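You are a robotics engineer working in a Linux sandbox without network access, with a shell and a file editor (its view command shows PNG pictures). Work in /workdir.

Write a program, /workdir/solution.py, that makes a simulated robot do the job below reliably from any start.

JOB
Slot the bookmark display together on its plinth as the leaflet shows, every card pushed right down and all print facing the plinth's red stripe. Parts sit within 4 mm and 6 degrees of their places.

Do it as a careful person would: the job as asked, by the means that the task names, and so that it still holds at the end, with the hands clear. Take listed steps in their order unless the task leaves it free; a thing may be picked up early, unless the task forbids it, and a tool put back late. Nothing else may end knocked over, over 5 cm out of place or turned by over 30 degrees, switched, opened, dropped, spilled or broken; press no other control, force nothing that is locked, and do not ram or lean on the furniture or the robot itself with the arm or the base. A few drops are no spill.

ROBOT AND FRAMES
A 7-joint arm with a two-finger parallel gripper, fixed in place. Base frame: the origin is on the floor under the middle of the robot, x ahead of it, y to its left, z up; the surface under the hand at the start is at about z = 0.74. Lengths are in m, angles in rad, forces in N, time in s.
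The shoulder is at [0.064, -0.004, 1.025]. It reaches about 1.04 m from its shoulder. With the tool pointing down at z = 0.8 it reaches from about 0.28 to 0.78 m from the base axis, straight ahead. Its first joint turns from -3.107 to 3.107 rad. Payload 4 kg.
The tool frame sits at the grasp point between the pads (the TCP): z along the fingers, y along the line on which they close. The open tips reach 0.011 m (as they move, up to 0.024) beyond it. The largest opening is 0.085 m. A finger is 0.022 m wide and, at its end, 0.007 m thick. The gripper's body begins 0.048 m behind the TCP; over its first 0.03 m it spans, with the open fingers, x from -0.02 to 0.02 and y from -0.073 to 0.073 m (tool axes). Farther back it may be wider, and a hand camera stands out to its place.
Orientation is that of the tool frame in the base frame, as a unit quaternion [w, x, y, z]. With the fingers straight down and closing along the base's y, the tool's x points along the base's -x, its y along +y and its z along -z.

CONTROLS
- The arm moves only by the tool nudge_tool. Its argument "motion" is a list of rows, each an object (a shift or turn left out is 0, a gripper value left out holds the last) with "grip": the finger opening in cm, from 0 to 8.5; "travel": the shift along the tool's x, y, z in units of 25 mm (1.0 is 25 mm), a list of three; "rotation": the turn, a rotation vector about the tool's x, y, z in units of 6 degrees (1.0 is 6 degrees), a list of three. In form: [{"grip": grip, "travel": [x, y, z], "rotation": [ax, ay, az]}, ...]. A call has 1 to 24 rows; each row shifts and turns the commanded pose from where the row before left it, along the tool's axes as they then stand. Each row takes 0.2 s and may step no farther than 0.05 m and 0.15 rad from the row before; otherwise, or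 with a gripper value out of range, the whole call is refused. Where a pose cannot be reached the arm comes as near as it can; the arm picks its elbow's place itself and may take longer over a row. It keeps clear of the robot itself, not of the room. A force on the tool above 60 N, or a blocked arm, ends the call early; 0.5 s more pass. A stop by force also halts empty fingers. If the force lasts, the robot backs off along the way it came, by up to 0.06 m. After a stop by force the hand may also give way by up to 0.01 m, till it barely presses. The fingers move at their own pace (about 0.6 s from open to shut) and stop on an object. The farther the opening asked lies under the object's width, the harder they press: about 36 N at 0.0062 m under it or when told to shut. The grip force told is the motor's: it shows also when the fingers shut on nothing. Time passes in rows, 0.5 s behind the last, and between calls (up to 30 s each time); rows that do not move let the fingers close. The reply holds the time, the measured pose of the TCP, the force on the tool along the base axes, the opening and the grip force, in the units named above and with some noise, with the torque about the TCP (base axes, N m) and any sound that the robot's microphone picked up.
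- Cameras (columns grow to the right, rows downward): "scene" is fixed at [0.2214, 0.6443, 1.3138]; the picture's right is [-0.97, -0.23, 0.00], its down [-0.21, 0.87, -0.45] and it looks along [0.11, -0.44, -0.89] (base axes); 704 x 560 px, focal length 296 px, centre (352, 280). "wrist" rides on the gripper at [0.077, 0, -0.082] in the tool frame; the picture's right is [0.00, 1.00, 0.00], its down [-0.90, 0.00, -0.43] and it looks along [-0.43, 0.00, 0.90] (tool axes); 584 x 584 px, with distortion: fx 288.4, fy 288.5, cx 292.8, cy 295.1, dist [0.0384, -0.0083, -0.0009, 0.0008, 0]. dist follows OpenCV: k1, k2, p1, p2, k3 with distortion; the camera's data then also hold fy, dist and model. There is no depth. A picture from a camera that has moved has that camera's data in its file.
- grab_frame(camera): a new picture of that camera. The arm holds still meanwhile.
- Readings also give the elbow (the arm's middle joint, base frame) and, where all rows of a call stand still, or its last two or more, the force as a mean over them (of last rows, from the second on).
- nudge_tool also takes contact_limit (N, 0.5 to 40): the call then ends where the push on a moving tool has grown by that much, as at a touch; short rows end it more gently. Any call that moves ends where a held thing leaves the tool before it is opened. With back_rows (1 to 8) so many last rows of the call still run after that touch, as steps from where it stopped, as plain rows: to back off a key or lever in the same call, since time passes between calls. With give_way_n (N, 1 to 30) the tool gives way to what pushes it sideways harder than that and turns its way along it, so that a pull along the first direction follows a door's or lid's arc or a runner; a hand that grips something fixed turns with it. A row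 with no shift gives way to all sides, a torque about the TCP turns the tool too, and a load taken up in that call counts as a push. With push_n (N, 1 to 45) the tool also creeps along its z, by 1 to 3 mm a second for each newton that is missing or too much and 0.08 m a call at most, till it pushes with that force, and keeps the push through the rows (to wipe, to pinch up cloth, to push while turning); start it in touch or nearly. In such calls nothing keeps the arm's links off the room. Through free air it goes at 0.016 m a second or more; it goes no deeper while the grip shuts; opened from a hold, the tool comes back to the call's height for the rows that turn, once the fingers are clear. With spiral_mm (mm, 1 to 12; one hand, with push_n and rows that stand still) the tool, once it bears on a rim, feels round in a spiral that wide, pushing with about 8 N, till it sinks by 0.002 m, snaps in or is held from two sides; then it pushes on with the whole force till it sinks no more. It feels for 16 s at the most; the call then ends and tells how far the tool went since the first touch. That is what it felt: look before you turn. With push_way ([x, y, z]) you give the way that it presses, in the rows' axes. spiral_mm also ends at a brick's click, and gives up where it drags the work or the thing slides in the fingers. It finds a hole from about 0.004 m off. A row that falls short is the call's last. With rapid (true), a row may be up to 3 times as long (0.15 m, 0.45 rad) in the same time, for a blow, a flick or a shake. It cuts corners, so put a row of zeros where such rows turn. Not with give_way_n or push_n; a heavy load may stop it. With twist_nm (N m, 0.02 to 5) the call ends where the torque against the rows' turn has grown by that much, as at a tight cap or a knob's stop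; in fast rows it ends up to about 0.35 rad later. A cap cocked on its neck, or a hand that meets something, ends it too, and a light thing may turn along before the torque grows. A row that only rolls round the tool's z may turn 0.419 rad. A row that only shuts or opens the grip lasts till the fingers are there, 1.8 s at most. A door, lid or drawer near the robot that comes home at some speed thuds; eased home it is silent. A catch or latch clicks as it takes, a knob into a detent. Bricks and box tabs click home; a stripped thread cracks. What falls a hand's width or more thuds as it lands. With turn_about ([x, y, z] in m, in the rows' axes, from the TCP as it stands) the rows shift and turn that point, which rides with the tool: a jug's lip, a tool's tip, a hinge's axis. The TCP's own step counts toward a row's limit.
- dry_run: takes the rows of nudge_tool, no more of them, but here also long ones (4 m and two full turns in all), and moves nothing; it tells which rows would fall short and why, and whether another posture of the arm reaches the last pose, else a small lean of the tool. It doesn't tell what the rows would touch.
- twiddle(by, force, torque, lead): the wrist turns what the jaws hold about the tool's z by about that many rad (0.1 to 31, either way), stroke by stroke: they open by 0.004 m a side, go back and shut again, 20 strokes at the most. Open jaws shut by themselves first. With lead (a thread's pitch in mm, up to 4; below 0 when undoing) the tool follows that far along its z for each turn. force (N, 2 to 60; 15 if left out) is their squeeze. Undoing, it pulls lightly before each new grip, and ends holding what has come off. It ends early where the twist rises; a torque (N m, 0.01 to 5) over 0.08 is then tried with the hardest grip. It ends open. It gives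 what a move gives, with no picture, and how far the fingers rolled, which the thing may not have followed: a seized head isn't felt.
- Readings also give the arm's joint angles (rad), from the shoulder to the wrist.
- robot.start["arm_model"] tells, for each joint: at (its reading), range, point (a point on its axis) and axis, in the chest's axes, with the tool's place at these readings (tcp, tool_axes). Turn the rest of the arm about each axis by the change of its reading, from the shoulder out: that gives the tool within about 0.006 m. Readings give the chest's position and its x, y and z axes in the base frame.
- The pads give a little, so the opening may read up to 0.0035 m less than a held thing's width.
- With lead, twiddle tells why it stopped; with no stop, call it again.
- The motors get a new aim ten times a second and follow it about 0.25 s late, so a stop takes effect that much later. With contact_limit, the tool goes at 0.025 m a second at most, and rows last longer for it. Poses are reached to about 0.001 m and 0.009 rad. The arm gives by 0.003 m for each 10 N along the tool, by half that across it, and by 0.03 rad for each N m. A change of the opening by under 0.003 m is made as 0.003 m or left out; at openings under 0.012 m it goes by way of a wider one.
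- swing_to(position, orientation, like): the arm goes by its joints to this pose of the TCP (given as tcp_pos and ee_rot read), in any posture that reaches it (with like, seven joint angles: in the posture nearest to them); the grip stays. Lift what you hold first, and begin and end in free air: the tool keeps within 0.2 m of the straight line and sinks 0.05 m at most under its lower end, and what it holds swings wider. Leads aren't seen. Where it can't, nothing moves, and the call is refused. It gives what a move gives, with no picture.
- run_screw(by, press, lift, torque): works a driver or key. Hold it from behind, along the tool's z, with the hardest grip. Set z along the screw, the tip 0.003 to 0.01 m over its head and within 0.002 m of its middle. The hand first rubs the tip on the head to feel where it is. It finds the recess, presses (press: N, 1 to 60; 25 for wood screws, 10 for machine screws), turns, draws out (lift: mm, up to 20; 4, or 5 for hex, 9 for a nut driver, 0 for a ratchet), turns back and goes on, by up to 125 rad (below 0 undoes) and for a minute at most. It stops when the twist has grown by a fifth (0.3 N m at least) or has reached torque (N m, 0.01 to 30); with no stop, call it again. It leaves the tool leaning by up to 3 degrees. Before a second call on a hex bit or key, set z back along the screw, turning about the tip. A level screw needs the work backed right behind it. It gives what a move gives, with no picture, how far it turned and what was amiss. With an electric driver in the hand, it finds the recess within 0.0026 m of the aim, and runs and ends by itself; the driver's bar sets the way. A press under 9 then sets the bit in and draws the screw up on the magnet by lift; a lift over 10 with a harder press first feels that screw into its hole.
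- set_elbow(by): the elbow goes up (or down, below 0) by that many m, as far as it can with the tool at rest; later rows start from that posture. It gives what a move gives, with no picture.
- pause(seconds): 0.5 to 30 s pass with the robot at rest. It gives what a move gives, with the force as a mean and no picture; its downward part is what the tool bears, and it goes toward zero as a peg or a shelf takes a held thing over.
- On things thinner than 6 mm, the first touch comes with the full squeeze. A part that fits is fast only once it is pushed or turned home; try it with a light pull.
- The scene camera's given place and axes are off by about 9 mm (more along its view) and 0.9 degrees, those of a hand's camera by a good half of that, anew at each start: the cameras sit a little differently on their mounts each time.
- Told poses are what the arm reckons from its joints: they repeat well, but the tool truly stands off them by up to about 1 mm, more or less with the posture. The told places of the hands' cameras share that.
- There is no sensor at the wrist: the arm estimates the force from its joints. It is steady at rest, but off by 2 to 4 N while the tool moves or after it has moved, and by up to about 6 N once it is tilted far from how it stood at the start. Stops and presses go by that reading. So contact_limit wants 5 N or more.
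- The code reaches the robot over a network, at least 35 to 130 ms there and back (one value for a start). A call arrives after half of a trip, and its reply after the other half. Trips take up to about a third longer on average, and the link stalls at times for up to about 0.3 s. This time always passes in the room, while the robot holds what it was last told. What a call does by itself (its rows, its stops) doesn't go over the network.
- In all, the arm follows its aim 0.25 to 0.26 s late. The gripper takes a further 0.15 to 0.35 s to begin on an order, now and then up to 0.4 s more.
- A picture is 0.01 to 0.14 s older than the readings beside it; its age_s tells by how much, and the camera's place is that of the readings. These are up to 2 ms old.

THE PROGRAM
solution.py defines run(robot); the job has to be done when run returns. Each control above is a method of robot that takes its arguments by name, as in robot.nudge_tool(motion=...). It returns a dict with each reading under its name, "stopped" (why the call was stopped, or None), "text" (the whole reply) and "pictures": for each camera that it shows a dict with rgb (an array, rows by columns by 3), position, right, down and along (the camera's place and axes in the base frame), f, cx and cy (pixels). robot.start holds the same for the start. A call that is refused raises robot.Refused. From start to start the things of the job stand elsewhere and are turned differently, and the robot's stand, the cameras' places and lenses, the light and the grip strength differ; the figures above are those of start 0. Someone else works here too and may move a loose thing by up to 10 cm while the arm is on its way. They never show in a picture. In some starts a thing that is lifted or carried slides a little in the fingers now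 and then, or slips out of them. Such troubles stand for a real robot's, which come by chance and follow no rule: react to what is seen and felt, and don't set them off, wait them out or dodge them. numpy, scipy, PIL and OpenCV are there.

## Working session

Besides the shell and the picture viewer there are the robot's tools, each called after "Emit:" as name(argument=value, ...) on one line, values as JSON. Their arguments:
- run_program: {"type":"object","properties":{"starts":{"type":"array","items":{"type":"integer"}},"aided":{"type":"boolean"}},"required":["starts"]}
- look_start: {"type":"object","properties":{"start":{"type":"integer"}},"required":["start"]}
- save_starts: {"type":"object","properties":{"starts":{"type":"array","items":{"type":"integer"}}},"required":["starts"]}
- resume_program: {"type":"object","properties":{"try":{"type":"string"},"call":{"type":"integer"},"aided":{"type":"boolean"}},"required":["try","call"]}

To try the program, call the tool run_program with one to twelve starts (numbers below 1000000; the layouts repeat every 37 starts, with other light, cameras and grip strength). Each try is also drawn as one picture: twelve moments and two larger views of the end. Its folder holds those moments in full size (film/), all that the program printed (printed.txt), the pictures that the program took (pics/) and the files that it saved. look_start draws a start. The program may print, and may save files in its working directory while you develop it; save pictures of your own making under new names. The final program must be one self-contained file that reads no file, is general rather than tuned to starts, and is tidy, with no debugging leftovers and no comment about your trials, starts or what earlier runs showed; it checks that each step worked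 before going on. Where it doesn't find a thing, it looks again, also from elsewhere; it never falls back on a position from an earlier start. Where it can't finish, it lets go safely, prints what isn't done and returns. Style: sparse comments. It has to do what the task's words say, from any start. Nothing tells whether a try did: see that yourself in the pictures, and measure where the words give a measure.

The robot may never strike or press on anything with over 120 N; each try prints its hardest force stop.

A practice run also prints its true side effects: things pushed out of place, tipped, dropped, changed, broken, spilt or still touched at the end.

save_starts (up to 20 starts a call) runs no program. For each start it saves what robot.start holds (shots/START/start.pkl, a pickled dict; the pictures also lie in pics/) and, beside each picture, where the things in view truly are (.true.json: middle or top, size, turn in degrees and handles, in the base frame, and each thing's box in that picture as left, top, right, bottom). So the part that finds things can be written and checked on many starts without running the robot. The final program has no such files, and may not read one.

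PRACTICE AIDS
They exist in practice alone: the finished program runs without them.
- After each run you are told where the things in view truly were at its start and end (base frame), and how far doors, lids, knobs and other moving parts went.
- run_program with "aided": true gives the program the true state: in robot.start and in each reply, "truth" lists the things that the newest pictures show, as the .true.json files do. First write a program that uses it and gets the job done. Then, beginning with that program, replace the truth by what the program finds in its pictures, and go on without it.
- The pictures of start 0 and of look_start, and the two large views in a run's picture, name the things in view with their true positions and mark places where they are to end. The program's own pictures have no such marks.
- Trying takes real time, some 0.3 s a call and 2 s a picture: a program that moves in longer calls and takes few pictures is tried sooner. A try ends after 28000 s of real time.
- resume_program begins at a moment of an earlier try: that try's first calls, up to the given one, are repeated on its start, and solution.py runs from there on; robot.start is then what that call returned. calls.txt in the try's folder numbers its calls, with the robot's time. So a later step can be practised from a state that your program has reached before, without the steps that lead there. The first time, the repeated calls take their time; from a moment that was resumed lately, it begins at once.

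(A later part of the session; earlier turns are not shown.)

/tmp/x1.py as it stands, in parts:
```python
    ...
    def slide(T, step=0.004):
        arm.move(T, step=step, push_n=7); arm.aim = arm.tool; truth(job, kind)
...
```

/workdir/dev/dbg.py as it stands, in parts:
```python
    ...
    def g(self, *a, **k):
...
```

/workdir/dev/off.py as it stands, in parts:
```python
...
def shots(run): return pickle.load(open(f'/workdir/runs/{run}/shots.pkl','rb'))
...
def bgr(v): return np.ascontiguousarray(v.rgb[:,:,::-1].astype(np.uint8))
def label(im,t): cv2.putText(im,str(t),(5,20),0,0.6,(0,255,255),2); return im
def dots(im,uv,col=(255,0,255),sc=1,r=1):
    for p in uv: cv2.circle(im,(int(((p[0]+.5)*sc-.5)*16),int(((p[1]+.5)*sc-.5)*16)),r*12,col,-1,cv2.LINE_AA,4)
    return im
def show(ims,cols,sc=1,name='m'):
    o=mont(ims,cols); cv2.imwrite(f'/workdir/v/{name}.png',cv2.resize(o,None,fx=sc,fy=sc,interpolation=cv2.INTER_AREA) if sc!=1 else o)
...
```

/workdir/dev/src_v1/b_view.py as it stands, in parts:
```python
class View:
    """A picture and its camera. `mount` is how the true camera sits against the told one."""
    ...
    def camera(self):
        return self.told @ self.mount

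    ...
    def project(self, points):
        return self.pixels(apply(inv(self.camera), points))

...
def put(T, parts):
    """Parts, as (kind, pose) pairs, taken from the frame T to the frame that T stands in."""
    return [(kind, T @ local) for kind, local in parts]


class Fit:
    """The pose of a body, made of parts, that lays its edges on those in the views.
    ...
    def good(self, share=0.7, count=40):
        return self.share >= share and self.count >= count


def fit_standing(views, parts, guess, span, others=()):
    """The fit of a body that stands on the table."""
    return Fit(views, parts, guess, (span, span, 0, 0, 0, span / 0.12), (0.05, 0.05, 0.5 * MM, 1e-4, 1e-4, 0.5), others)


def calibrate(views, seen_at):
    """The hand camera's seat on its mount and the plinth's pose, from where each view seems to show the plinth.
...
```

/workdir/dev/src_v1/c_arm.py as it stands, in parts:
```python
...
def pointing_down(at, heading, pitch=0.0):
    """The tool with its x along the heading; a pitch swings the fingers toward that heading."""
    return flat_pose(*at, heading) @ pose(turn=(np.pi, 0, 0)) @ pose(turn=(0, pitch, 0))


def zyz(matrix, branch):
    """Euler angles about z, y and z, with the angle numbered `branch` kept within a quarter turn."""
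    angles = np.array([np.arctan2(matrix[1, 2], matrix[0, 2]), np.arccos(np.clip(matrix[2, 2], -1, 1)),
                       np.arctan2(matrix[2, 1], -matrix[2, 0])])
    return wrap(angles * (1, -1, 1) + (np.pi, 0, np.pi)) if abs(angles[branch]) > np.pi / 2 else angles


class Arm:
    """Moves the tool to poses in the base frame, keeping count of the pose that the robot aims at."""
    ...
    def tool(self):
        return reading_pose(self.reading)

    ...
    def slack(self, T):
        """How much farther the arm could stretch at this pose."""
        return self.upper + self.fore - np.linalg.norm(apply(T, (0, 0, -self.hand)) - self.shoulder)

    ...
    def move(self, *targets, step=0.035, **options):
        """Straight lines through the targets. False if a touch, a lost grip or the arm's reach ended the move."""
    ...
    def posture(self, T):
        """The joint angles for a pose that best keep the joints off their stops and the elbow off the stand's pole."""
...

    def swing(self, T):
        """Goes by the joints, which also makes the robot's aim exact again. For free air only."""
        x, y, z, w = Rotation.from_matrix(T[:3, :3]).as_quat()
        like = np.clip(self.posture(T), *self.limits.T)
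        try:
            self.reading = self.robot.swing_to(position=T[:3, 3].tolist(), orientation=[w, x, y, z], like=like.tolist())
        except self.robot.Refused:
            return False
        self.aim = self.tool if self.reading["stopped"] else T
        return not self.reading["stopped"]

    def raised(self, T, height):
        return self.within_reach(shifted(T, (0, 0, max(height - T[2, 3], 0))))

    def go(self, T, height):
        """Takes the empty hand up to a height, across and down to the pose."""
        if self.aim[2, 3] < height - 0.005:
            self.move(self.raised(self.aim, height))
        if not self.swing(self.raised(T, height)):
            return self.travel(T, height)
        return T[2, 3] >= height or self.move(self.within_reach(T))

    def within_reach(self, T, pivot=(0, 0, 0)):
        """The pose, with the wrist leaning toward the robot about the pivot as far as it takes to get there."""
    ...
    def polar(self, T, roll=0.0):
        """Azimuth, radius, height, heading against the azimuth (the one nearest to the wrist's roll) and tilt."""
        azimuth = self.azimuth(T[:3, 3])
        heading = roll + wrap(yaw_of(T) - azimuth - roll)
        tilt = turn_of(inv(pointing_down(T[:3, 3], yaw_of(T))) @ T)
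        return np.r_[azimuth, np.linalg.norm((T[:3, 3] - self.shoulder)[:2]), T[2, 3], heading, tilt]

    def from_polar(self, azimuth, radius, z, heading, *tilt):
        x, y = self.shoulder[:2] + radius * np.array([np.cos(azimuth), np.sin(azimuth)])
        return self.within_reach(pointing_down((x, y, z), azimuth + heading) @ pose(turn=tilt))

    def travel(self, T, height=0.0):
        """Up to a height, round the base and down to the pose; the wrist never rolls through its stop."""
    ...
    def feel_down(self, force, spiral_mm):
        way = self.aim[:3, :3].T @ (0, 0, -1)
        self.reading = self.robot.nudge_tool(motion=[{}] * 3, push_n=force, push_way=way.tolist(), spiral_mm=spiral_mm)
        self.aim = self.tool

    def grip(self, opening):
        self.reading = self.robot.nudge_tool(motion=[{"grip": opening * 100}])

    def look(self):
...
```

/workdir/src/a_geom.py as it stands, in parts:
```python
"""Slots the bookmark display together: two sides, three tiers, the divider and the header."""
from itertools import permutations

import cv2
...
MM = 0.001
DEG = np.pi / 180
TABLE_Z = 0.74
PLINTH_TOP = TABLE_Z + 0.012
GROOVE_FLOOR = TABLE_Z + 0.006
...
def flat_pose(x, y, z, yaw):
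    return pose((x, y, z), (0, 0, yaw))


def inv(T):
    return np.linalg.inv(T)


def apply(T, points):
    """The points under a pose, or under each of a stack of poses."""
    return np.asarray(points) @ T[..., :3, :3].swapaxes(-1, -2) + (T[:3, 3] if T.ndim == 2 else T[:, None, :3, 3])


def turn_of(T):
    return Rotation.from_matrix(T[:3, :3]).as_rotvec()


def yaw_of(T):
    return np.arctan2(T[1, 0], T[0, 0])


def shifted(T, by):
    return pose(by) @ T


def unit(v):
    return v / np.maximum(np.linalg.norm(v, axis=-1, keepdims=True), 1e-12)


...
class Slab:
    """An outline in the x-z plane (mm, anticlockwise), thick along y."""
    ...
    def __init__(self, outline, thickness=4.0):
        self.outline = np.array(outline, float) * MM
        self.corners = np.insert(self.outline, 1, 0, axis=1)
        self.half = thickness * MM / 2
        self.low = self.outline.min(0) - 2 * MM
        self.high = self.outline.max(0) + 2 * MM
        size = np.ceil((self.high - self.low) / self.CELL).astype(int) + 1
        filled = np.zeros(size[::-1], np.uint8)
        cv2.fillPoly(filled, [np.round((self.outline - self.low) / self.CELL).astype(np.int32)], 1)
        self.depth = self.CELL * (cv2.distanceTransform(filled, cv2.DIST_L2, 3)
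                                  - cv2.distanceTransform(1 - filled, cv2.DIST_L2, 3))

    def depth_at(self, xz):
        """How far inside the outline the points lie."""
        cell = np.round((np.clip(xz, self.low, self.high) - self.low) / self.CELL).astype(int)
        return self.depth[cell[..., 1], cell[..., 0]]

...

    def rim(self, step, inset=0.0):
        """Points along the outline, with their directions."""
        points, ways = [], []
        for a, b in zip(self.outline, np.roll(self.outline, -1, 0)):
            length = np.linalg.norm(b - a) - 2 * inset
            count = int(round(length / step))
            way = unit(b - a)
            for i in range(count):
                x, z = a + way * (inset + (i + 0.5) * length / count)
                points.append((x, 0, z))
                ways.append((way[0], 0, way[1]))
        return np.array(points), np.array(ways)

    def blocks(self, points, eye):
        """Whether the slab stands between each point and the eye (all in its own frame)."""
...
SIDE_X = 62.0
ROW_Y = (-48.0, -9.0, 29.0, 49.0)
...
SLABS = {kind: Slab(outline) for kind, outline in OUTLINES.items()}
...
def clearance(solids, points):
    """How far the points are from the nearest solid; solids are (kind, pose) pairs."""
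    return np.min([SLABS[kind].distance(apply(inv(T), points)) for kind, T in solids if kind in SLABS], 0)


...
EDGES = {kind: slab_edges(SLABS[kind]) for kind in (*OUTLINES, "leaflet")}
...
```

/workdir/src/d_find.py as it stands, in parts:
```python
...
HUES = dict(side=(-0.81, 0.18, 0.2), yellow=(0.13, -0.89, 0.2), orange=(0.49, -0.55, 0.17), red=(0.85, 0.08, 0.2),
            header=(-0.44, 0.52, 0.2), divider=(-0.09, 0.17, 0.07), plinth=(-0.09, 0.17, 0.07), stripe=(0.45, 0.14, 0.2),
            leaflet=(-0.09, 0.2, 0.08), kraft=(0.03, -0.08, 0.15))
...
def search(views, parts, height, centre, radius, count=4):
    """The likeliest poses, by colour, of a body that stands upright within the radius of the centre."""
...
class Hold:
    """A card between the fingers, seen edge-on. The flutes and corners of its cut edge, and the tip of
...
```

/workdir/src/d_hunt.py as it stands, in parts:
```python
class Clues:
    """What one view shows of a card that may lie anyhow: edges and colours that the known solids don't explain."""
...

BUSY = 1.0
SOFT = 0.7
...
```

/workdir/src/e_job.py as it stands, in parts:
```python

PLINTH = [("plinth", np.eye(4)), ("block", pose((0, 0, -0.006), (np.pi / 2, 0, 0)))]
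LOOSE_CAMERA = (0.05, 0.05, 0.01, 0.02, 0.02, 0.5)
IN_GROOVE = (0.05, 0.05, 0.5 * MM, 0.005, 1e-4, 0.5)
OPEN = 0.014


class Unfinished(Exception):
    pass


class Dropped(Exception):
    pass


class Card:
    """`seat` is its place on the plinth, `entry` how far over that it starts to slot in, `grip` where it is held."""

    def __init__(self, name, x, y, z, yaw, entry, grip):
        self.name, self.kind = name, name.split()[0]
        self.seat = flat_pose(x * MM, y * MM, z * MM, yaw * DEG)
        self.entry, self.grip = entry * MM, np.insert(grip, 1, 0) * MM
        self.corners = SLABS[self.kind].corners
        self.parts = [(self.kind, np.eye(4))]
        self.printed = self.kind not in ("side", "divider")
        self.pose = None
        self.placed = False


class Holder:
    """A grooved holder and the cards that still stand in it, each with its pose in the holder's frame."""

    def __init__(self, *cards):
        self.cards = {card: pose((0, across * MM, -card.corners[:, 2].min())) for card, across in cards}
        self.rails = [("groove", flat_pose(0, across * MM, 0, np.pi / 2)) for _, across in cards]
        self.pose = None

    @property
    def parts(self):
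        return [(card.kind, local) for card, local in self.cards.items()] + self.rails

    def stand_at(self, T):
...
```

View /workdir/v/m.png

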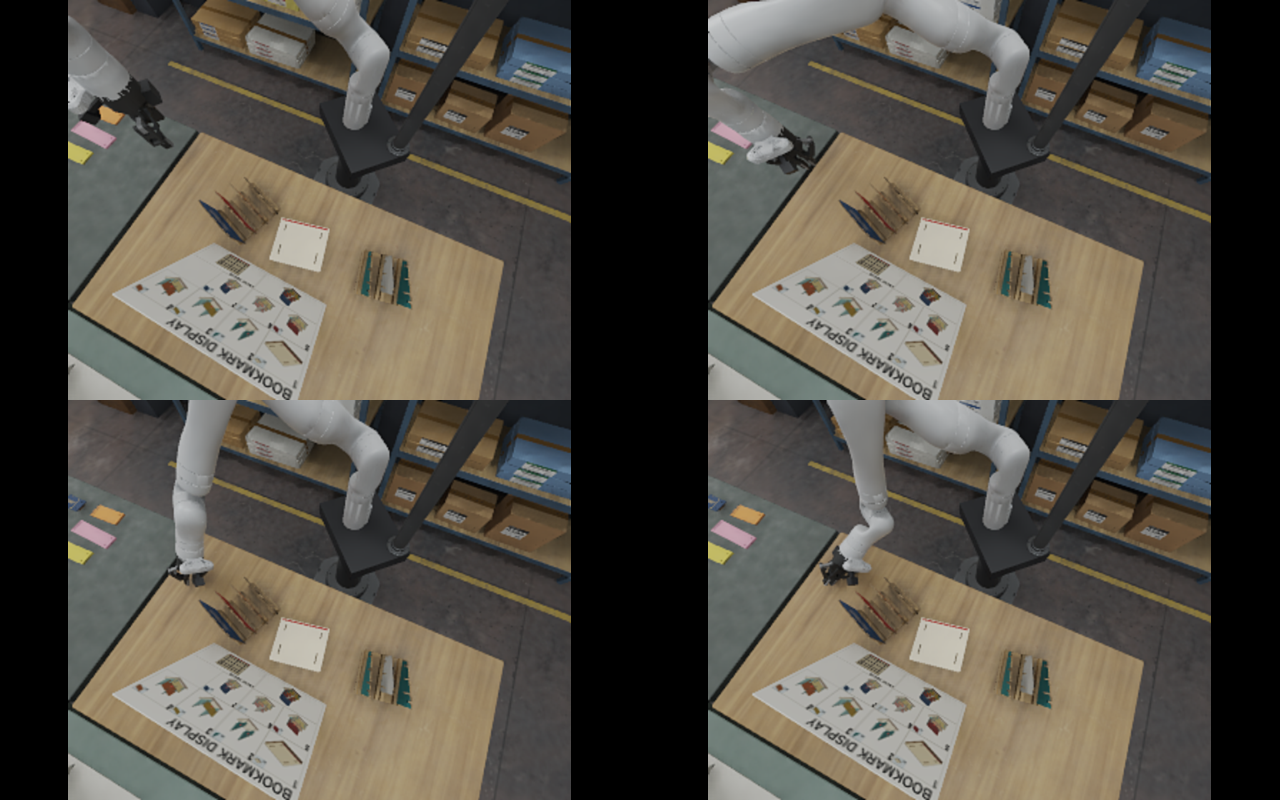

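```bash
cd /workdir && python3 - <<'E'
p='/workdir/src/a_geom.py'; s=open(p).read()
s=s.replace('''        self.half = thickness * MM / 2
''','''        self.hull = np.insert(cv2.convexHull(np.float32(self.outline))[:, 0], 1, 0, axis=1).astype(float)
        self.middle = (self.hull.min(0) + self.hull.max(0)) / 2
        self.half = thickness * MM / 2
''')
s=s.replace('''    def rim(self, step, inset=0.0):''','''    def face(self, step):
        """A grid of points well inside the outline."""
        grid = np.stack(np.meshgrid(*(np.arange(a + 7 * MM, b, step) for a, b in zip(self.low, self.high))), -1)
        return np.insert(grid[self.depth_at(grid) > 3 * MM], 1, 0, axis=1)

    def rim(self, step, inset=0.0):''')
open(p,'w').write(s)

p='/workdir/src/d_hunt.py'; s=open(p).read()
i=s.index("BUSY = 1.0")
s=s[:i].replace("BUSY * ","").replace("SOFT","0.7").replace("FAINT","0.09")+'''
def hunt(views, kind, solids, centre, scatter, guesses):
    """The likeliest poses of a card that lies anyhow, about `scatter` from the centre: random ones, refined."""
    clues, slab = [Clues(view, kind, solids) for view in views], SLABS[kind]
    rim, ways, face = map(np.float32, (*slab.rim(7 * MM), slab.face(19 * MM)))
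    random = np.random.default_rng(len(views))

    def lowest(poses):
        return apply(poses, slab.hull)[..., 2].min(1)

    def merits(poses, blur):
        every = max(1, blur // 2)
        total = np.concatenate([sum(clue.merits(part, rim[::every], ways[::every], face[::every], blur) for clue in clues)
                                for part in np.array_split(poses, len(poses) // 500 + 1)])
        return total / len(clues) - 30 * np.maximum(TABLE_Z - lowest(poses), 0)

    def ranked(poses, blur, count):
        sunk = np.clip(-clearance(solids, apply(poses, face)) / MM, 0, 3).mean(1)
        poses = poses[np.argsort(0.2 * sunk - merits(poses, blur))]
        corners, free, kept = apply(poses, slab.hull), np.ones(len(poses), bool), []
        while free.any() and len(kept) < count:
            kept.append(free.argmax())
            free &= np.abs(corners - corners[kept[-1]]).max((1, 2)) > 12 * MM
        return poses[kept]

    many = 400000
    poses = (pose(turn=random.normal(0, 1, (many, 3)) * (1, 1, 0) * random.choice((0.15, 0.9), (many, 1)))
             @ pose(turn=np.outer(random.uniform(0, 2 * np.pi, many), (0, 0, 1)))
             @ pose(turn=np.outer(random.choice((-1, 1), many), (np.pi / 2, 0, 0))) @ pose(-slab.middle))
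    poses[:, :2, 3] += centre[:2] + random.normal(0, scatter, (many, 2))
    poses[:, 2, 3] += TABLE_Z + random.exponential(0.02, many) - lowest(poses)
    poses = poses[np.argsort(-merits(poses, 8))[:3000]]
    for count, blur, size in ((1000, 8, 6), (500, 4, 4), (300, 4, 3), (150, 2, 2), (80, 2, 2), (60, 2, 1), (30, 1, 1), (20, 1, 0.5)):
        steps = random.normal(0, size, (40, 6)) * np.repeat((MM, DEG), 3)
        steps[:4] = np.pi * np.eye(6)[2:] * (0, 0, 0, 1, 1, 1)
        trials = ranked(poses, blur, count)[:, None] @ pose(slab.middle + steps[:, :3], steps[:, 3:]) @ pose(-slab.middle)
        poses = trials[np.arange(len(trials)), merits(trials.reshape(-1, 4, 4), blur).reshape(len(trials), -1).argmax(1)]
    return [*ranked(poses, 1, 4), *guesses]
'''
open(p,'w').write(s)

p='/workdir/src/c_arm.py'; s=open(p).read()
s=s.replace('''    def swing(self, T):''','''    def can_reach(self, T):
        return self.slack(T) > 0.012 and (np.abs(self.posture(T)) < self.limits[:, 1] - 0.15).all()

    def swing(self, T):''')
s=s.replace('''def zyz(matrix, branch):''','''def fingertip(opening):
    """How far beyond the TCP the tips reach."""
    return np.sqrt(0.0571 ** 2 - (opening / 2 - 0.0054) ** 2) - 0.0325


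@cache
def hand_spheres(opening):
    """The middles and radii of spheres that stand for the hand, its cameras and the wrist."""
    gap, tip = opening / MM / 2, fingertip(opening) / MM
    finger = [(x, gap + 3.25, tip - z, 3.25) for x in (-7.75, 0, 7.75) for z in (3.25, 10, 17, 25, 34)]
    finger += [(x, gap + 8, tip - z, 4.5) for x in (-3.5, 3.5) for z in (10.5, 19, 28, 36)]
    outer = [(gap + 8, tip - 41), (gap + 26, tip - 51), (56 + gap / 6, -64 - gap / 2)]
    finger += [(x, y, z, 8) for x in (-6, 6) for a, b in zip(outer, outer[1:]) for y, z in np.linspace(a, b, 4)[1:]]
    finger += [(x, y, z, 8) for x in (-13, 13) for y, z in np.linspace((gap + 7, tip - 45), (13, -55), 4)]
    finger += [(0, 45, -80, 20), (60, 25, -165, 32)]
    body = [(80, 0, -100, 32), (0, 0, -90, 42)] + [(0, 0, z, 55) for z in range(-135, -330, -45)]
    spheres = np.vstack([finger, np.multiply(finger, (1, -1, 1, 1)), body]) * MM
    return spheres[:, :3], spheres[:, 3]


def zyz(matrix, branch):''')
open(p,'w').write(s)
p='/workdir/src/a_geom.py'; s=open(p).read()
s=s.replace("from itertools import permutations\n","from functools import cache\nfrom itertools import product\n")
open(p,'w').write(s)
E
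cat > src/d_plan.py <<'E'


OPEN = 0.014
BACK_OFF = pose((0, 0, -0.06))


class Seat:
    """A card's place in a base. It starts to slot in at `entry` over that, and counts as in within `play`."""

    def __init__(self, base, local, entry, play):
        self.base, self.local, self.entry, self.play = base, local, entry, play

    @property
    def pose(self):
        return self.base.pose @ self.local

    def gap(self, T):
        """How high the higher end of a card at this pose is over the seat."""
        ends = [(x, 0, 0) for x in (-SIDE_X * MM, SIDE_X * MM)]
        return (apply(T, ends) - apply(self.pose, ends))[:, 2].max()


def rests_of(slab):
    """The poses in which a card stands firmly on one of its edges along the x axis, and how far each is from upright."""
    weight = slab.face(5 * MM).mean(0)
    for a, b in zip(slab.hull, np.roll(slab.hull, -1, 0)):
        angle = np.arctan2(b[2] - a[2], b[0] - a[0])
        T = pose(turn=(0, angle, 0)) @ pose(-(a + b) / 2)
        if abs(apply(T, weight)[0]) < np.linalg.norm(b - a) / 2 - 8 * MM:
            yield T, abs(angle)


def line(a, b, step):
    """Poses from a to b."""
    shares = np.linspace(0, 1, int(np.linalg.norm(b[:3, 3] - a[:3, 3]) / step) + 2)[:, None]
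    return pose(shares * (b[:3, 3] - a[:3, 3])) @ a @ pose(turn=shares * turn_of(inv(a) @ b))


class Grasp:
    """`approach` is the open hand's pose in the card's frame and `held` the card's in the shut hand's.

    A pitched hand gets one finger under the edge of a lying card, which then tips up between the pads."""

    def __init__(self, approach, held, opening, cost):
        self.approach, self.held, self.opening, self.cost = approach, held, opening, cost
        self.lift = self.seat = None


class Planner:
    """Finds a way to take a loose card by its faces and stand it in a free groove, touching nothing else."""

    def __init__(self, arm, card, room, holders):
        self.arm, self.card, self.room, self.holders = arm, card, room, holders
        self.slab = SLABS[card.kind]
        self.rests = list(rests_of(self.slab))

    def margins(self, poses, opening, card=None):
        """How far the hand keeps off everything, the card at that pose included."""
        centres, radii = hand_spheres(opening)
        points = apply(poses, centres)
        solids = self.room + ([] if card is None else [(self.card.kind, card)])
        return (np.minimum(clearance(solids, points), points[..., 2] - TABLE_Z + MM) - radii).min(-1)

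    def open_to_above(self, T, opening, card):
        """Whether the open hand can come down and in along its fingers to that pose."""
        back = T @ BACK_OFF
        return (self.margins(line(T, back, 5 * MM), opening, card).min() > 0.5 * MM
                and self.margins(line(back, shifted(back, (0, 0, 0.2)), 0.01), opening, card).min() > 4 * MM
                and self.arm.can_reach(T) and self.arm.can_reach(back))

    def grasps(self):
        points, ways = Slab(self.slab.hull[:, ::2] / MM).rim(10 * MM, 3 * MM)
        edges = pose(points, np.outer(-np.arctan2(ways[:, 2], ways[:, 0]), (0, 1, 0)))
        pad = np.array(list(product(np.arange(-10, 11, 2.5), [0], np.arange(-21, 0, 2.5)))) * MM
        found = []
        for slant, pitch, depth in product(range(-45, 46, 15), (0, 12, 24, 33, 42, 52), (8, 13, 20, 30)):
            if pitch and (abs(slant) > 30 or depth > 20):
                continue
            slant, pitch, depth = slant * DEG, pitch * DEG, depth * MM
            rise = (depth + 11 * MM * abs(np.tan(slant))) * np.tan(pitch)
            opening = round(max(rise + 4 * MM / np.cos(pitch) + 3 * MM + depth / 6, OPEN - MM), 3)
            for side, flip in product((1, -1) if pitch else (1,), (0, np.pi)):
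                start = edges @ pose(turn=(0, slant, 0))
                area = (self.slab.depth_at(apply(start, pad + (0, 0, depth))[..., ::2]) > 0).mean(1)
                start, area = start[area > 0.25], area[area > 0.25]
                turned = pose(turn=(0, 0, flip))
                approach = start @ pose(turn=(side * pitch, 0, 0)) @ pose((0, side * rise / 2, depth - fingertip(opening))) @ turned
                held = inv(start @ pose((0, 0, depth - fingertip(4 * MM))) @ turned)
                margin = self.margins(self.card.pose @ approach, opening)
                cost = pitch / (15 * DEG) + 4 * (1 - area) + 3 * np.maximum(1 - margin / (4 * MM), 0) + abs(slant)
                found += [Grasp(approach[i], held[i], opening, cost[i]) for i in np.flatnonzero(margin > 0.5 * MM)]
        return found

    def lift(self, grasp):
        """The tool's way out with the card: tipping it about its far edge, then clear of what is round it."""
        T, card = self.card.pose @ grasp.approach, self.card.pose
        far = apply(inv(grasp.held), (0, 0, apply(grasp.held, self.slab.hull)[:, 2].max()))
        tipped = shifted(T, apply(card, far) - apply(T @ grasp.held, far))
        face, up = self.slab.face(6 * MM), np.array([0, 0, 1])
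        for way in (up, unit(up - T[2, 1] * T[:3, 1]), -T[:3, 2]):
            out = shifted(tipped, 0.1 * way)
            stops = (T, tipped, out, shifted(out, (0, 0, 0.15)))
            path = np.concatenate([line(a, b, 6 * MM) for a, b in zip(stops, stops[1:])])
            cards = np.concatenate([line(card, tipped @ grasp.held, 6 * MM), path[path[:, 2, 3] >= tipped[2, 3]] @ grasp.held])
            if way[2] > 0.3 and self.margins(path, 4 * MM).min() > 0 and self.arm.can_reach(out) \
                    and np.mean(clearance(self.room, apply(cards, face)) < 0) < 0.002:
                return tipped, out

    def seats(self, held):
        """The free grooves, and ways to stand the card in them, each with its cost."""
        for holder, (rest, askew), facing in product(self.holders, self.rests, (0, np.pi)):
            for across in holder.free_grooves():
                seat = Seat(holder, flat_pose(0, across, 0, facing) @ rest, 0.025, 0.01)
                lean = np.arccos(np.clip(-(seat.pose @ inv(held))[2, 2], -1, 1))
                if lean < 95 * DEG:
                    yield seat, lean ** 2 + (5 + 2 * askew if askew else 0)

    def can_stand(self, held, seat):
        T = seat.pose @ inv(held)
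        over = shifted(T, (0, 0, 0.06))
        later = seat.pose @ pointing_down(self.card.grip, 0)
        return (self.margins(line(T, shifted(T, (0, 0, 0.2)), 0.01), OPEN).min() > 4 * MM
                and (seat.local[2, 2] < 0.99 or self.margins(later, OPEN) > 0)
                and self.open_to_above(T, OPEN, seat.pose) and self.arm.can_reach(over))

    def best_seat(self, held, limit=np.inf):
        options = sorted(self.seats(held), key=lambda option: option[1])
        return next(((seat, cost) for seat, cost in options if cost < limit and self.can_stand(held, seat)), (None, np.inf))

    def best_grasp(self):
        best, least = None, np.inf
        rated = [(grasp.cost + min((cost for _, cost in self.seats(grasp.held)), default=np.inf), grasp) for grasp in self.grasps()]
        print('grasps', len(rated))
        for bound, grasp in sorted(rated, key=lambda pair: pair[0]):
            if bound > least - 0.5:
                break
            if self.open_to_above(self.card.pose @ grasp.approach, grasp.opening, self.card.pose):
                grasp.lift = self.lift(grasp)
                if grasp.lift:
                    grasp.seat, cost = self.best_seat(grasp.held, least - grasp.cost)
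                    if grasp.seat:
                        best, least = grasp, grasp.cost + cost
        return best
E
python3 - <<'E'
p='/workdir/src/e_job.py'; s=open(p).read()
i=s.index('class Card:'); 
s='''

PLINTH = [("plinth", np.eye(4)), ("block", pose((0, 0, -0.006), (np.pi / 2, 0, 0)))]
LEAFLET = [("leaflet", pose((0, 0, 0.003), (-28 * DEG, 0, 0)))]
LOOSE_CAMERA = (0.05, 0.05, 0.01, 0.02, 0.02, 0.5)
IN_GROOVE = (0.05, 0.05, 0.5 * MM, 0.005, 1e-4, 0.5)


class Unfinished(Exception):
    pass


class Dropped(Exception):
    pass


class Base:
    """Something that stands on the table, and the cards that stand in it, each with its pose in the base's frame."""

    def __init__(self, fixed, z):
        self.fixed, self.z = fixed, z
        self.cards, self.pose = {}, None

    @property
    def parts(self):
        return self.fixed + [(card.kind, local) for card, local in self.cards.items()]

    def stand_at(self, T):
        self.pose = level(T, self.z)
        for card, local in self.cards.items():
            card.pose = self.pose @ local


class Holder(Base):
    def __init__(self, *cards):
        self.grooves = [across * MM for _, across in cards]
        super().__init__([("groove", flat_pose(0, across, 0, np.pi / 2)) for across in self.grooves], GROOVE_FLOOR)
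        for (card, _), across in zip(cards, self.grooves):
            card.move_to(self, pose((0, across, -card.corners[:, 2].min())))

    def free_grooves(self):
        return [across for across in self.grooves if all(abs(local[1, 3] - across) > 0.01 for local in self.cards.values())]


class Card:
    """`base` is what it stands in, if anything, and `grip` the point by which it is held for slotting in."""

    def __init__(self, name, plinth, x, y, z, yaw, entry, grip):
        self.name, self.kind = name, name.split()[0]
        self.seat = Seat(plinth, flat_pose(x * MM, y * MM, z * MM, yaw * DEG), entry * MM, 3.5 * MM)
        self.grip = np.insert(grip, 1, 0) * MM
        self.corners = SLABS[self.kind].corners
        self.parts = [(self.kind, np.eye(4))]
        self.printed = self.kind not in ("side", "divider")
        self.base = self.pose = None

    @property
    def middle(self):
        return apply(self.pose, SLABS[self.kind].middle)

    def move_to(self, base, local=None):
        if self.base:
            del self.base.cards[self]
        self.base = base
        if base:
            base.cards[self] = local
            self.pose = None if base.pose is None else base.pose @ local


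class Pinch:
    """A card between the fingers, whose place there is only reckoned."""

    match = 0.0

    def __init__(self, card):
        self.card = card

    def update(self, view):
        pass


def level(T, z):
    return flat_pose(T[0, 3], T[1, 3], z, yaw_of(T))


def top_of(solids):
    return max(apply(T, SLABS[kind].corners)[:, 2].max() for kind, T in solids if kind in SLABS)


def best_of(fits):
    return max(fits, key=lambda fit: fit.share * min(fit.count / 100, 1))


class Job:
    def __init__(self, robot):
        self.robot, self.arm = robot, Arm(robot)
        self.plinth = plinth = Base(PLINTH, PLINTH_TOP)
        self.leaflet = Base(LEAFLET, TABLE_Z)
        self.cards = first, second, yellow, orange, red, divider, header = (
            Card("side card 1", plinth, SIDE_X, 0, 0, 90, 11, (8, 71)),
            Card("side card 2", plinth, -SIDE_X, 0, 0, 90, 11, (8, 71)),
            Card("yellow tier", plinth, 0, ROW_Y[0], 0, 0, 60, (0, 56)),
            Card("orange tier", plinth, 0, ROW_Y[1], 0, 0, 80, (0, 78)),
            Card("red tier", plinth, 0, ROW_Y[2], 0, 0, 101, (0, 108)),
            Card("divider", plinth, 0, 0, 0, 90, 116, (9, 114)),
            Card("header", plinth, 0, ROW_Y[3], 56, 0, 56, (0, 115)))
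        self.holders = (Holder((first, -55), (second, 55), (divider, 0)),
                        Holder((yellow, -72), (orange, -24), (red, 24), (header, 72)))

    def around(self, card=None, but=None):
        """The plinth, the holders and the cards in them, less a card or a base."""
        bases = [base for base in (self.plinth, *self.holders) if base.pose is not None and base is not but]
        return [part for base in bases for part in put(base.pose, base.fixed)] + [
            (other.kind, other.pose) for base in bases for other in base.cards if other is not card]

    def room(self, card):
        return self.around(card) + (put(self.leaflet.pose, LEAFLET) if self.leaflet.pose is not None else [])

    def overview(self, azimuth):
        self.arm.go(self.arm.from_polar(min(azimuth, 100 * DEG), 0.28, 1.05, 0, 0, 35 * DEG, 0), 1.04)
        return self.arm.look()

    def crossview(self, side):
        """A view from over the plinth, to its left or right."""
        azimuth, radius = self.arm.polar(self.plinth.pose)[:2]
        self.arm.go(self.arm.from_polar(azimuth, radius - 0.05, 1.05, side * 85 * DEG, 0, 30 * DEG, 0), 1.04)
        return self.arm.look()

    def wide_views(self):
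        azimuth = self.arm.azimuth(self.plinth.pose[:3, 3])
        return [self.crossview(-1), self.overview(azimuth - 25 * DEG), self.overview(azimuth + 25 * DEG), self.crossview(1)]

    def spot_plinth(self, view):
        eye, along = view.camera[:3, 3], view.camera[:3, 2]
        centre = eye + along * (TABLE_Z - eye[2]) / along[2]
        fit = best_of(Fit([view], self.plinth.parts, guess, (0.012, 0.012, 0, 0, 0, 0.08), LOOSE_CAMERA)
                      for guess in search([view], self.plinth.parts, PLINTH_TOP, centre, 0.5))
        return fit.pose if fit.good(0.8) else None

    def scene(self):
        return View(self.robot.grab_frame(camera="scene")["pictures"]["scene"])

    def survey(self):
        """Finds the plinth, sets the hand camera right by it, and finds the holders."""
        arm = self.arm
        for turn in np.array([0, 0, -35, 35, -70, 70]) * DEG:
            seen = self.spot_plinth(self.scene())
            azimuth = arm.azimuth(seen[:3, 3]) if seen is not None else arm.azimuth(self.robot.start["tcp_pos"]) + turn
            views = [self.overview(azimuth)]
            seen = self.spot_plinth(views[0])
            if seen is None:
                continue
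            azimuth = arm.azimuth(seen[:3, 3])
            for heading, back, height in ((100, 0.04, 0.18), (0, 0.03, 0.2), (-100, 0.04, 0.18)):
                over = pointing_down((*seen[:2, 3], PLINTH_TOP + height), azimuth + heading * DEG)
                arm.go(over @ pose((-back, 0, 0)), 0.97)
                views.append(arm.look())
            for span in (0.02, 0.006):
                fits = [Fit([view], PLINTH, seen, (span, span, span, 0, 0, 0), LOOSE_CAMERA) for view in views]
                mount, seen, misfit = calibrate(views, [fit.pose for fit in fits])
                for view in views:
                    view.mount = mount
            if misfit < 0.8 and all(fit.good() for fit in fits):
                arm.mount = mount
                self.plinth.stand_at(seen)
                return self.take_stock(views[:1] + self.wide_views())
        raise Unfinished("the plinth was not found")

    def follow(self, base, views, in_front=(), share=0.5):
        """Measures anew where a base stands. False if it is not about there."""
        fit = fit_standing(views, base.parts, base.pose, 0.008, [*in_front, *self.around(but=base)])
        if fit.good(share):
            base.stand_at(fit.pose)
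        return fit.good(share)

    def take_stock(self, views):
        """Finds everything that stands on the table, near its last place or else anywhere."""
        for base in (self.plinth, *self.holders, self.leaflet):
            if base.pose is not None and self.follow(base, views, share=0.6):
                continue
            if any(kind in HUES for kind, _ in base.parts):
                fit = best_of(fit_standing(views, base.parts, guess, 0.012, self.around(but=base))
                              for guess in search(views, base.parts, base.z, self.plinth.pose[:3, 3], 0.45))
                if fit.good(0.55):
                    base.stand_at(fit.pose)

    def grasp_for(self, card):
        """The tool's pose on the card: the camera over its tall end, or else the way round that rolls the wrist less."""
        return min((pointing_down(card.grip, heading) for heading in ((0, np.pi) if card.printed else (0,))),
                   key=lambda G: max(abs(self.arm.polar(T @ G)[3]) for T in (card.pose, card.seat.pose)))

    def close_look(self, card):
        """A view of the card's face, from its printed or its more open side."""
        G = self.grasp_for(card)
        middle = card.corners.mean(0)
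        top = apply(card.pose, card.corners)[:, 2].max()
        points, solids = apply(card.pose, EDGES[card.kind].points[::4]), self.around(card)

        def stand(side):
            T = card.pose @ pointing_down((middle[0], side * 0.09, 0), yaw_of(G)) @ pose((-0.025, 0, 0))
            return pointing_down((*T[:2, 3], max(top + 0.06, 0.94)), yaw_of(T))

        def hidden(T):
            eye = apply(T, (0.077, 0, -0.082))
            return np.any([SLABS[kind].blocks(apply(inv(S), points), apply(inv(S), eye))
                           for kind, S in solids if kind in SLABS], 0).mean() - 0.3 * self.arm.slack(T)

        self.arm.go(min(map(stand, (-1,) if card.printed else (-1, 1)), key=hidden), max(top_of(solids), top) + 0.085)
        return self.arm.look()

    def locate(self, card):
        """Measures where the card stands in its groove. False if it is not there."""
        for again in (False, True):
            if again or card.pose is None:
                self.take_stock(self.wide_views())
            if card.pose is None:
                continue
            view = self.close_look(card)
            fit = Fit([view], card.parts, card.pose, (0.012, 0.012, 0, 0.03, 0, 0.1), IN_GROOVE, self.around(card))
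            if fit.good(0.5):
                card.pose = level(fit.pose, card.pose[2, 3])
                return True
        if card.pose is None:
            raise Unfinished(f"the holder of the {card.name} was not found")
        return False

    def grab(self, card):
        """Shuts the fingers on the card where it stands."""
        arm = self.arm
        leans = sorted(np.ndindex(17, 31), key=lambda lean: np.hypot(4 * (lean[0] - 8), lean[1] - 15))
        for across, along in leans:
            grasp = card.pose @ self.grasp_for(card) @ pose(turn=((across - 8) * DEG, (along - 15) * DEG, 0))
            if arm.slack(shifted(grasp, (0, 0, 0.03))) > 5 * MM:
                break
        above = arm.within_reach(shifted(grasp, 0.065 * card.pose[:3, 2]))
        arm.move(arm.raised(above, 0.94), above)
        if not fit_standing([arm.look()], card.parts, card.pose, 0, self.around(card)).good(0.25):
            return None
        if arm.move(grasp, contact_limit=8):
            arm.grip(0)
            if 0.002 < arm.reading["opening"] < 0.007:
                return Hold(arm.look(), card.kind, inv(arm.tool) @ card.pose)
            arm.grip(OPEN)
        arm.move(above)
        return None

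    def still_held(self):
        if self.arm.reading["opening"] < 0.002:
            raise Dropped

    def watch(self, hold):
        self.still_held()
        view = self.arm.look()
        hold.update(view)
        if hold.match < 0.8:
            self.arm.grip(0)
            self.still_held()
        return view

    def release(self):
        self.arm.grip(OPEN)
        self.arm.move(self.arm.tool @ BACK_OFF)

    def lift(self, hold):
        """Lifts the card from its groove. If it has slid far, sets it back for a new grip."""
        start = self.arm.aim
        self.arm.move(shifted(start, (0, 0, 0.03)), step=0.015)
        self.watch(hold)
        if hold.slide[2] < 0.014:
            return True
        self.arm.move(start, contact_limit=6)
        self.release()
        return False

    def over(self, seat, hold, height, aside=0.0):
        """The tool's pose that has the card at that height over the seat."""
        T = shifted(seat.pose, (0, 0, height)) @ pose((0, aside, 0)) @ inv(hold.card)
        return self.arm.within_reach(T, hold.card[:3, 3])

    def sight(self, card, hold, base):
        """Measures the card in the hand and the base under it. False if the base is not there."""
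        view = self.watch(hold)
        return self.follow(base, [view], [(card.kind, view.tool @ hold.card)])

    def carry(self, card, hold):
        """Takes the card over its seat on the plinth. False if the plinth can't be found."""
        seat = card.seat
        clear = top_of(self.around(card)) + 0.025 - card.corners[:, 2].min()
        for _ in range(4):
            high = self.over(seat, hold, max(clear - seat.pose[2, 3], seat.entry + 0.03), 0.02)
            if not self.arm.travel(high, high[2, 3]):
                self.still_held()
                self.arm.swing(self.arm.raised(self.arm.aim, high[2, 3]))
                continue
            if self.sight(card, hold, self.plinth):
                return True
            seen = self.spot_plinth(self.scene())
            if seen is not None:
                self.plinth.stand_at(seen)
        return False

    def press(self, hold, seat, aside):
        """Pushes the card down; where it catches, feels round for the slots."""
        for feel in (False, True, False):
            if feel:
                self.arm.feel_down(15, 2.5)
            else:
                self.arm.move(self.over(seat, hold, -0.009, aside), contact_limit=15, step=0.006)
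            self.watch(hold)
            if seat.gap(self.arm.tool @ hold.card) < seat.play:
                return True
        return False

    def insert(self, card, hold, seat):
        """Slots the card in and lets go of it. False if it won't go in."""
        for aside in np.array([0, 0, 0.8, -0.8, 1.6, -1.6]) * MM:
            self.arm.move(self.over(seat, hold, seat.entry + 0.01), contact_limit=12)
            if not self.sight(card, hold, seat.base) and seat is card.seat:
                self.carry(card, hold)
                continue
            self.arm.move(self.over(seat, hold, seat.entry + 0.005, aside))
            if self.press(hold, seat, aside):
                self.release()
                card.move_to(seat.base, seat.local)
                return True
        return False

    def seated(self, card):
        view = self.close_look(card)
        self.follow(self.plinth, [view])
        fit = Fit([view], card.parts, card.seat.pose, (0, 0, 0.012, 0, 0.06, 0),
                  (1 * MM, 0.5 * MM, 0.02, 0.01, 0.1, 0.01), self.around(card))
        return fit.good(0.5) and card.seat.gap(fit.pose) < 2.5 * MM

    def fetch(self, card):
        """Takes the card from its groove to its seat on the plinth, or else back to a groove."""
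        if not self.locate(card):
            return card.move_to(None)
        hold = self.grab(card)
        if hold is None or not self.lift(hold):
            return
        card.move_to(None)
        if not (self.carry(card, hold) and self.insert(card, hold, card.seat)):
            self.stand(card, hold, self.planner(card).best_seat(hold.card)[0])

    def planner(self, card):
        return Planner(self.arm, card, self.room(card), [holder for holder in self.holders if holder.pose is not None])

    def stand(self, card, hold, seat):
        """Stands the held card in a groove, or failing that sets it down where it is."""
        arm = self.arm
        if seat and arm.go(self.over(seat, hold, 0.06), top_of(self.around(card)) + 0.19) and self.insert(card, hold, seat):
            if seat.local[2, 2] < 0.99:
                card.move_to(None)
            return
        self.still_held()
        arm.move(shifted(arm.aim, (0, 0, TABLE_Z - arm.aim[2, 3])), contact_limit=6)
        card.pose = arm.tool @ hold.card
        self.release()

    def look_round(self, point, height):
        """Views of a point from three sides."""
        arm, views = self.arm, []
        for heading in (100, 0, -100):
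            T = pointing_down(point, arm.azimuth(point) + heading * DEG, 25 * DEG)
            T = T @ pose((-0.085, 0, 0), (0, 0, 0)) @ pose((0, 0, 0))
            T = pointing_down((*point[:2], height), arm.azimuth(point) + heading * DEG) @ pose((-0.03, 0, 0))
            arm.go(T, height)
            views.append(arm.look())
        return views

    def seek(self, card):
        """Finds a loose card, and notes it if it stands in a groove or in its seat."""
        height = max(top_of(self.around(card)) + 0.06, 0.98)
        centre = card.middle
        views = self.look_round(centre, height + 0.02)
        wide = self.wide_views()
        self.take_stock(views + wide)
        room, guesses = self.room(card), [card.pose, card.seat.pose]
        for scatter in (0.1, 0.02, 0.2, 0.02):
            fit = max((Fit(views + wide, card.parts, T, (4 * MM,) * 3 + (0.03,) * 3, (0.01,) * 3 + (0.1,) * 3, room)
                       for T in hunt(views + wide, card.kind, room, centre, scatter, guesses)),
                      key=lambda fit: (fit.share - 0.45) * np.sqrt(fit.count))
            card.pose = fit.pose
            if fit.good(0.7, 400) and np.linalg.norm((card.middle - centre)[:2]) < 0.05:
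                break
            centre, guesses = card.middle, [card.pose]
            views = self.look_round(centre, height)
        else:
            raise Unfinished(f"the {card.name} fell and was not found")
        for base, local in [(self.plinth, card.seat.local)] + [
                (holder, flat_pose((inv(holder.pose) @ card.pose)[0, 3], across, -card.corners[:, 2].min(), facing))
                for holder in self.holders for across in holder.free_grooves() for facing in (0, np.pi)]:
            if np.abs(apply(base.pose @ local, card.corners) - apply(card.pose, card.corners)).max() < 4 * MM:
                card.move_to(base, local)

    def rescue(self, card):
        """Picks up a loose card and stands it in a groove."""
        arm = self.arm
        grasp = self.planner(card).best_grasp()
        if grasp is None:
            raise Unfinished(f"the {card.name} lies where the fingers can't get round it")
        planned = card.pose
        arm.grip(grasp.opening)
        if not arm.go(planned @ grasp.approach @ BACK_OFF, top_of(self.around(card)) + 0.15):
            return
        fit = Fit([arm.look()], card.parts, planned, (0,) * 6, (0.5 * MM,) * 3 + (0.005,) * 3, self.room(card))
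        if fit.good(0.5):
            card.pose = fit.pose
        T = card.pose @ grasp.approach
        arm.move(T @ pose((0, 0, -0.03)), contact_limit=8) and arm.move(T, contact_limit=8, step=0.003)
        if np.linalg.norm(arm.tool[:3, 3] - T[:3, 3]) > 4 * MM:
            arm.move(T @ BACK_OFF)
            return
        arm.grip(0)
        tipped, out = (card.pose @ inv(planned) @ stop for stop in grasp.lift)
        arm.move(tipped, step=0.006)
        arm.grip(0)
        self.still_held()
        if arm.reading["opening"] > 0.007 or not arm.move(out, contact_limit=12):
            self.still_held()
            arm.move(tipped, T, step=0.006)
            arm.grip(grasp.opening)
            arm.move(T @ BACK_OFF)
            return
        self.stand(card, Pinch(grasp.held), grasp.seat)

    def place(self, card):
        for _ in range(12):
            try:
                if card.base is None:
                    self.seek(card)
                if card.base is None:
                    self.rescue(card)
                if card.base in self.holders:
                    self.fetch(card)
                if card.base is self.plinth:
                    if self.seated(card):
                        return
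                    card.move_to(None)
            except Dropped:
                if card.base is None:
                    card.pose = shifted(card.pose, (self.arm.tool[:3, 3] - card.middle) * (1, 1, 0))
                card.move_to(None)
                self.release()
        raise Unfinished(f"the {card.name} could not be slotted in")


def run(robot):
    job = Job(robot)
    try:
        job.arm.grip(OPEN)
        job.survey()
        for card in job.cards:
            job.place(card)
    except Unfinished as why:
        print("Not done:", why)
'''
open(p,'w').write(s)
E
cat > dev/t31.py <<'E'
exec(open('/workdir/dev/off.py').read())
TRUE=pickle.load(open('/workdir/dev/true30.pkl','rb'))
class R: pass
def rebuild(r):
    S=shots(r); S=[x for x in S if x['tool'] is not None]; s=S[-1]
    robot=R(); robot.start=pickle.load(open(f"/workdir/shots/{int(r.split('start')[1])%37}/start.pkl",'rb'))
    job=Job(robot); job.plinth.stand_at(s['plinth'])
    for h,T in zip(job.holders,s['holders']): h.stand_at(T)
    for c,(k,T,placed) in zip(job.cards,s['cards']):
        if placed: c.move_to(job.plinth,c.seat.local)
    card=[c for c in job.cards if c.name==s['card']][0]; card.move_to(None)
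    vs=[view(x) for x in [x for x in S if 'find_holders' in x['tag']][-4:]+[x for x in S if x['tag']=='']]
    job.take_stock(vs)
    return job,card,vs
if __name__=='__main__':
  ims=[]
  for r in sys.argv[1:] or sorted(TRUE):
    job,card,vs=rebuild(r); card.pose=TRUE[r]
    t0=time.time(); g=job.planner(card).best_grasp()
    v=vs[-2] if len(vs)>4 else vs[1]; im=bgr(v)
    if g is None: print(r,'none',time.time()-t0)
    else:
        T=card.pose@g.approach; P=g.seat.pose@inv(g.held)
        print(r,f'cost {g.cost:.1f} open {g.opening} pitch {np.degrees(np.arcsin(g.approach[1,2])):.0f} at',g.approach[:3,3]*1000,f'askew {np.degrees(np.arccos(g.seat.local[2,2])):.0f} lean {np.degrees(np.arccos(-P[2,2])):.0f}','q',job.arm.posture(T),job.arm.posture(P),round(time.time()-t0,1))
        dots(im,v.project(apply(T,hand_spheres(g.opening)[0])),(255,0,255),r=2); dots(im,v.project(apply(P,hand_spheres(OPEN)[0])),(255,255,0),r=2)
        dots(im,v.project(apply(g.seat.pose,SLABS[card.kind].rim(0.004)[0])),(255,255,0))
    ims.append(label(im,r))
  show(ims,5,0.66)
E
python3 dev/t31.py
```

```text
grasps 324
023_start0 cost 4.6 open 0.022 pitch -42 at [-82.5   11.93  18.75] askew 90 lean 0 q [ 0.97  0.93 -0.    2.24 -1.05 -0.92  1.01] [ 0.45  0.7  -0.    1.28  0.    1.17  2.25] 5.2
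grasps 1
024_start4 none 1.5214998722076416
grasps 4616
024_start6 cost 0.3 open 0.013 pitch 0 at [ 9.3   0.   80.13] askew 0 lean 14 q [ 0.99  0.71 -0.    1.56  0.15  1.08  0.5 ] [ 1.19  0.86 -0.    1.25 -0.01  1.27 -0.03] 2.7
grasps 4033
024_start8 cost 0.3 open 0.013 pitch 0 at [ 9.3   0.   80.13] askew 0 lean 14 q [ 1.16  0.72 -0.    1.54  0.31  0.87  1.42] [ 1.18  1.03 -0.    0.87 -0.11  1.45 -0.47] 2.5
grasps 1966
026_start25 cost 4.7 open 0.015 pitch -24 at [ 76.92   9.65 126.98] askew 0 lean 30 q [-0.62  1.13 -0.    2.27  1.29 -1.21  1.83] [ 0.9   0.43 -0.    2.13 -1.14  0.22  1.48] 4.5
grasps 0
031_start1 none 1.5434699058532715
grasps 1418
031_start12 cost 5.8 open 0.028 pitch 42 at [-58.21 -13.8   86.5 ] askew 0 lean 63 q [ 1.61  1.36 -0.61  1.    1.44  1.74 -0.54] [ 1.39  0.96 -0.49  2.26 -1.16 -1.47  0.16] 5.9
grasps 894
031_start15 cost 3.0 open 0.022 pitch -24 at [-49.22   7.12 116.36] askew 0 lean 30 q [-0.19  1.13  0.21  2.21  1.56 -1.33  1.78] [ 1.18  0.72  0.15  1.59 -0.09  0.32 -0.07] 3.3
grasps 1040
031_start16 cost 3.5 open 0.032 pitch 42 at [ 73.91 -10.09  48.03] askew 0 lean 75 q [ 0.21  1.27 -0.    0.63 -0.59  1.53  1.26] [-0.34  1.35 -0.2   1.13 -0.75  1.64  2.53] 4.6
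grasps 3
031_start18 cost 8.6 open 0.029 pitch -52 at [-59.55  18.16  50.94] askew 90 lean 31 q [ 1.39  1.13 -0.22  1.13  0.91  1.26  2.46] [ 1.35  0.78 -0.28  1.43  0.92  0.92  1.45] 1.7
grasps 3317
031_start20 cost 0.0 open 0.013 pitch 0 at [40.    0.   87.59] askew 0 lean 0 q [ 0.94  0.57 -0.    1.83 -0.    0.74  1.44] [ 0.4   0.62 -0.    1.74 -0.    0.78  1.83] 4.2
grasps 670
031_start3 cost 2.0 open 0.016 pitch 12 at [81.34 -3.68 48.43] askew 0 lean 60 q [-0.01  1.27 -0.    0.92 -0.7   1.73  1.96] [-0.22  1.18 -0.21  1.27 -0.54  1.49  2.53] 2.7
grasps 2402
031_start7 cost 2.8 open 0.013 pitch 0 at [-94.02   0.    50.79] askew 0 lean 75 q [ 1.41  1.12 -0.22  0.9   0.86  1.72 -0.53] [-0.32  1.29 -0.3   1.37 -0.79  1.4   2.56] 8.1
grasps 1471
031_start9 cost 1.8 open 0.016 pitch -12 at [-31.93   3.68  72.34] askew 90 lean 60 q [-0.11  1.   -0.    1.94 -1.    1.1  -1.53] [ 1.4   0.91  0.38  1.82  0.85  1.01 -2.52] 62.7
```

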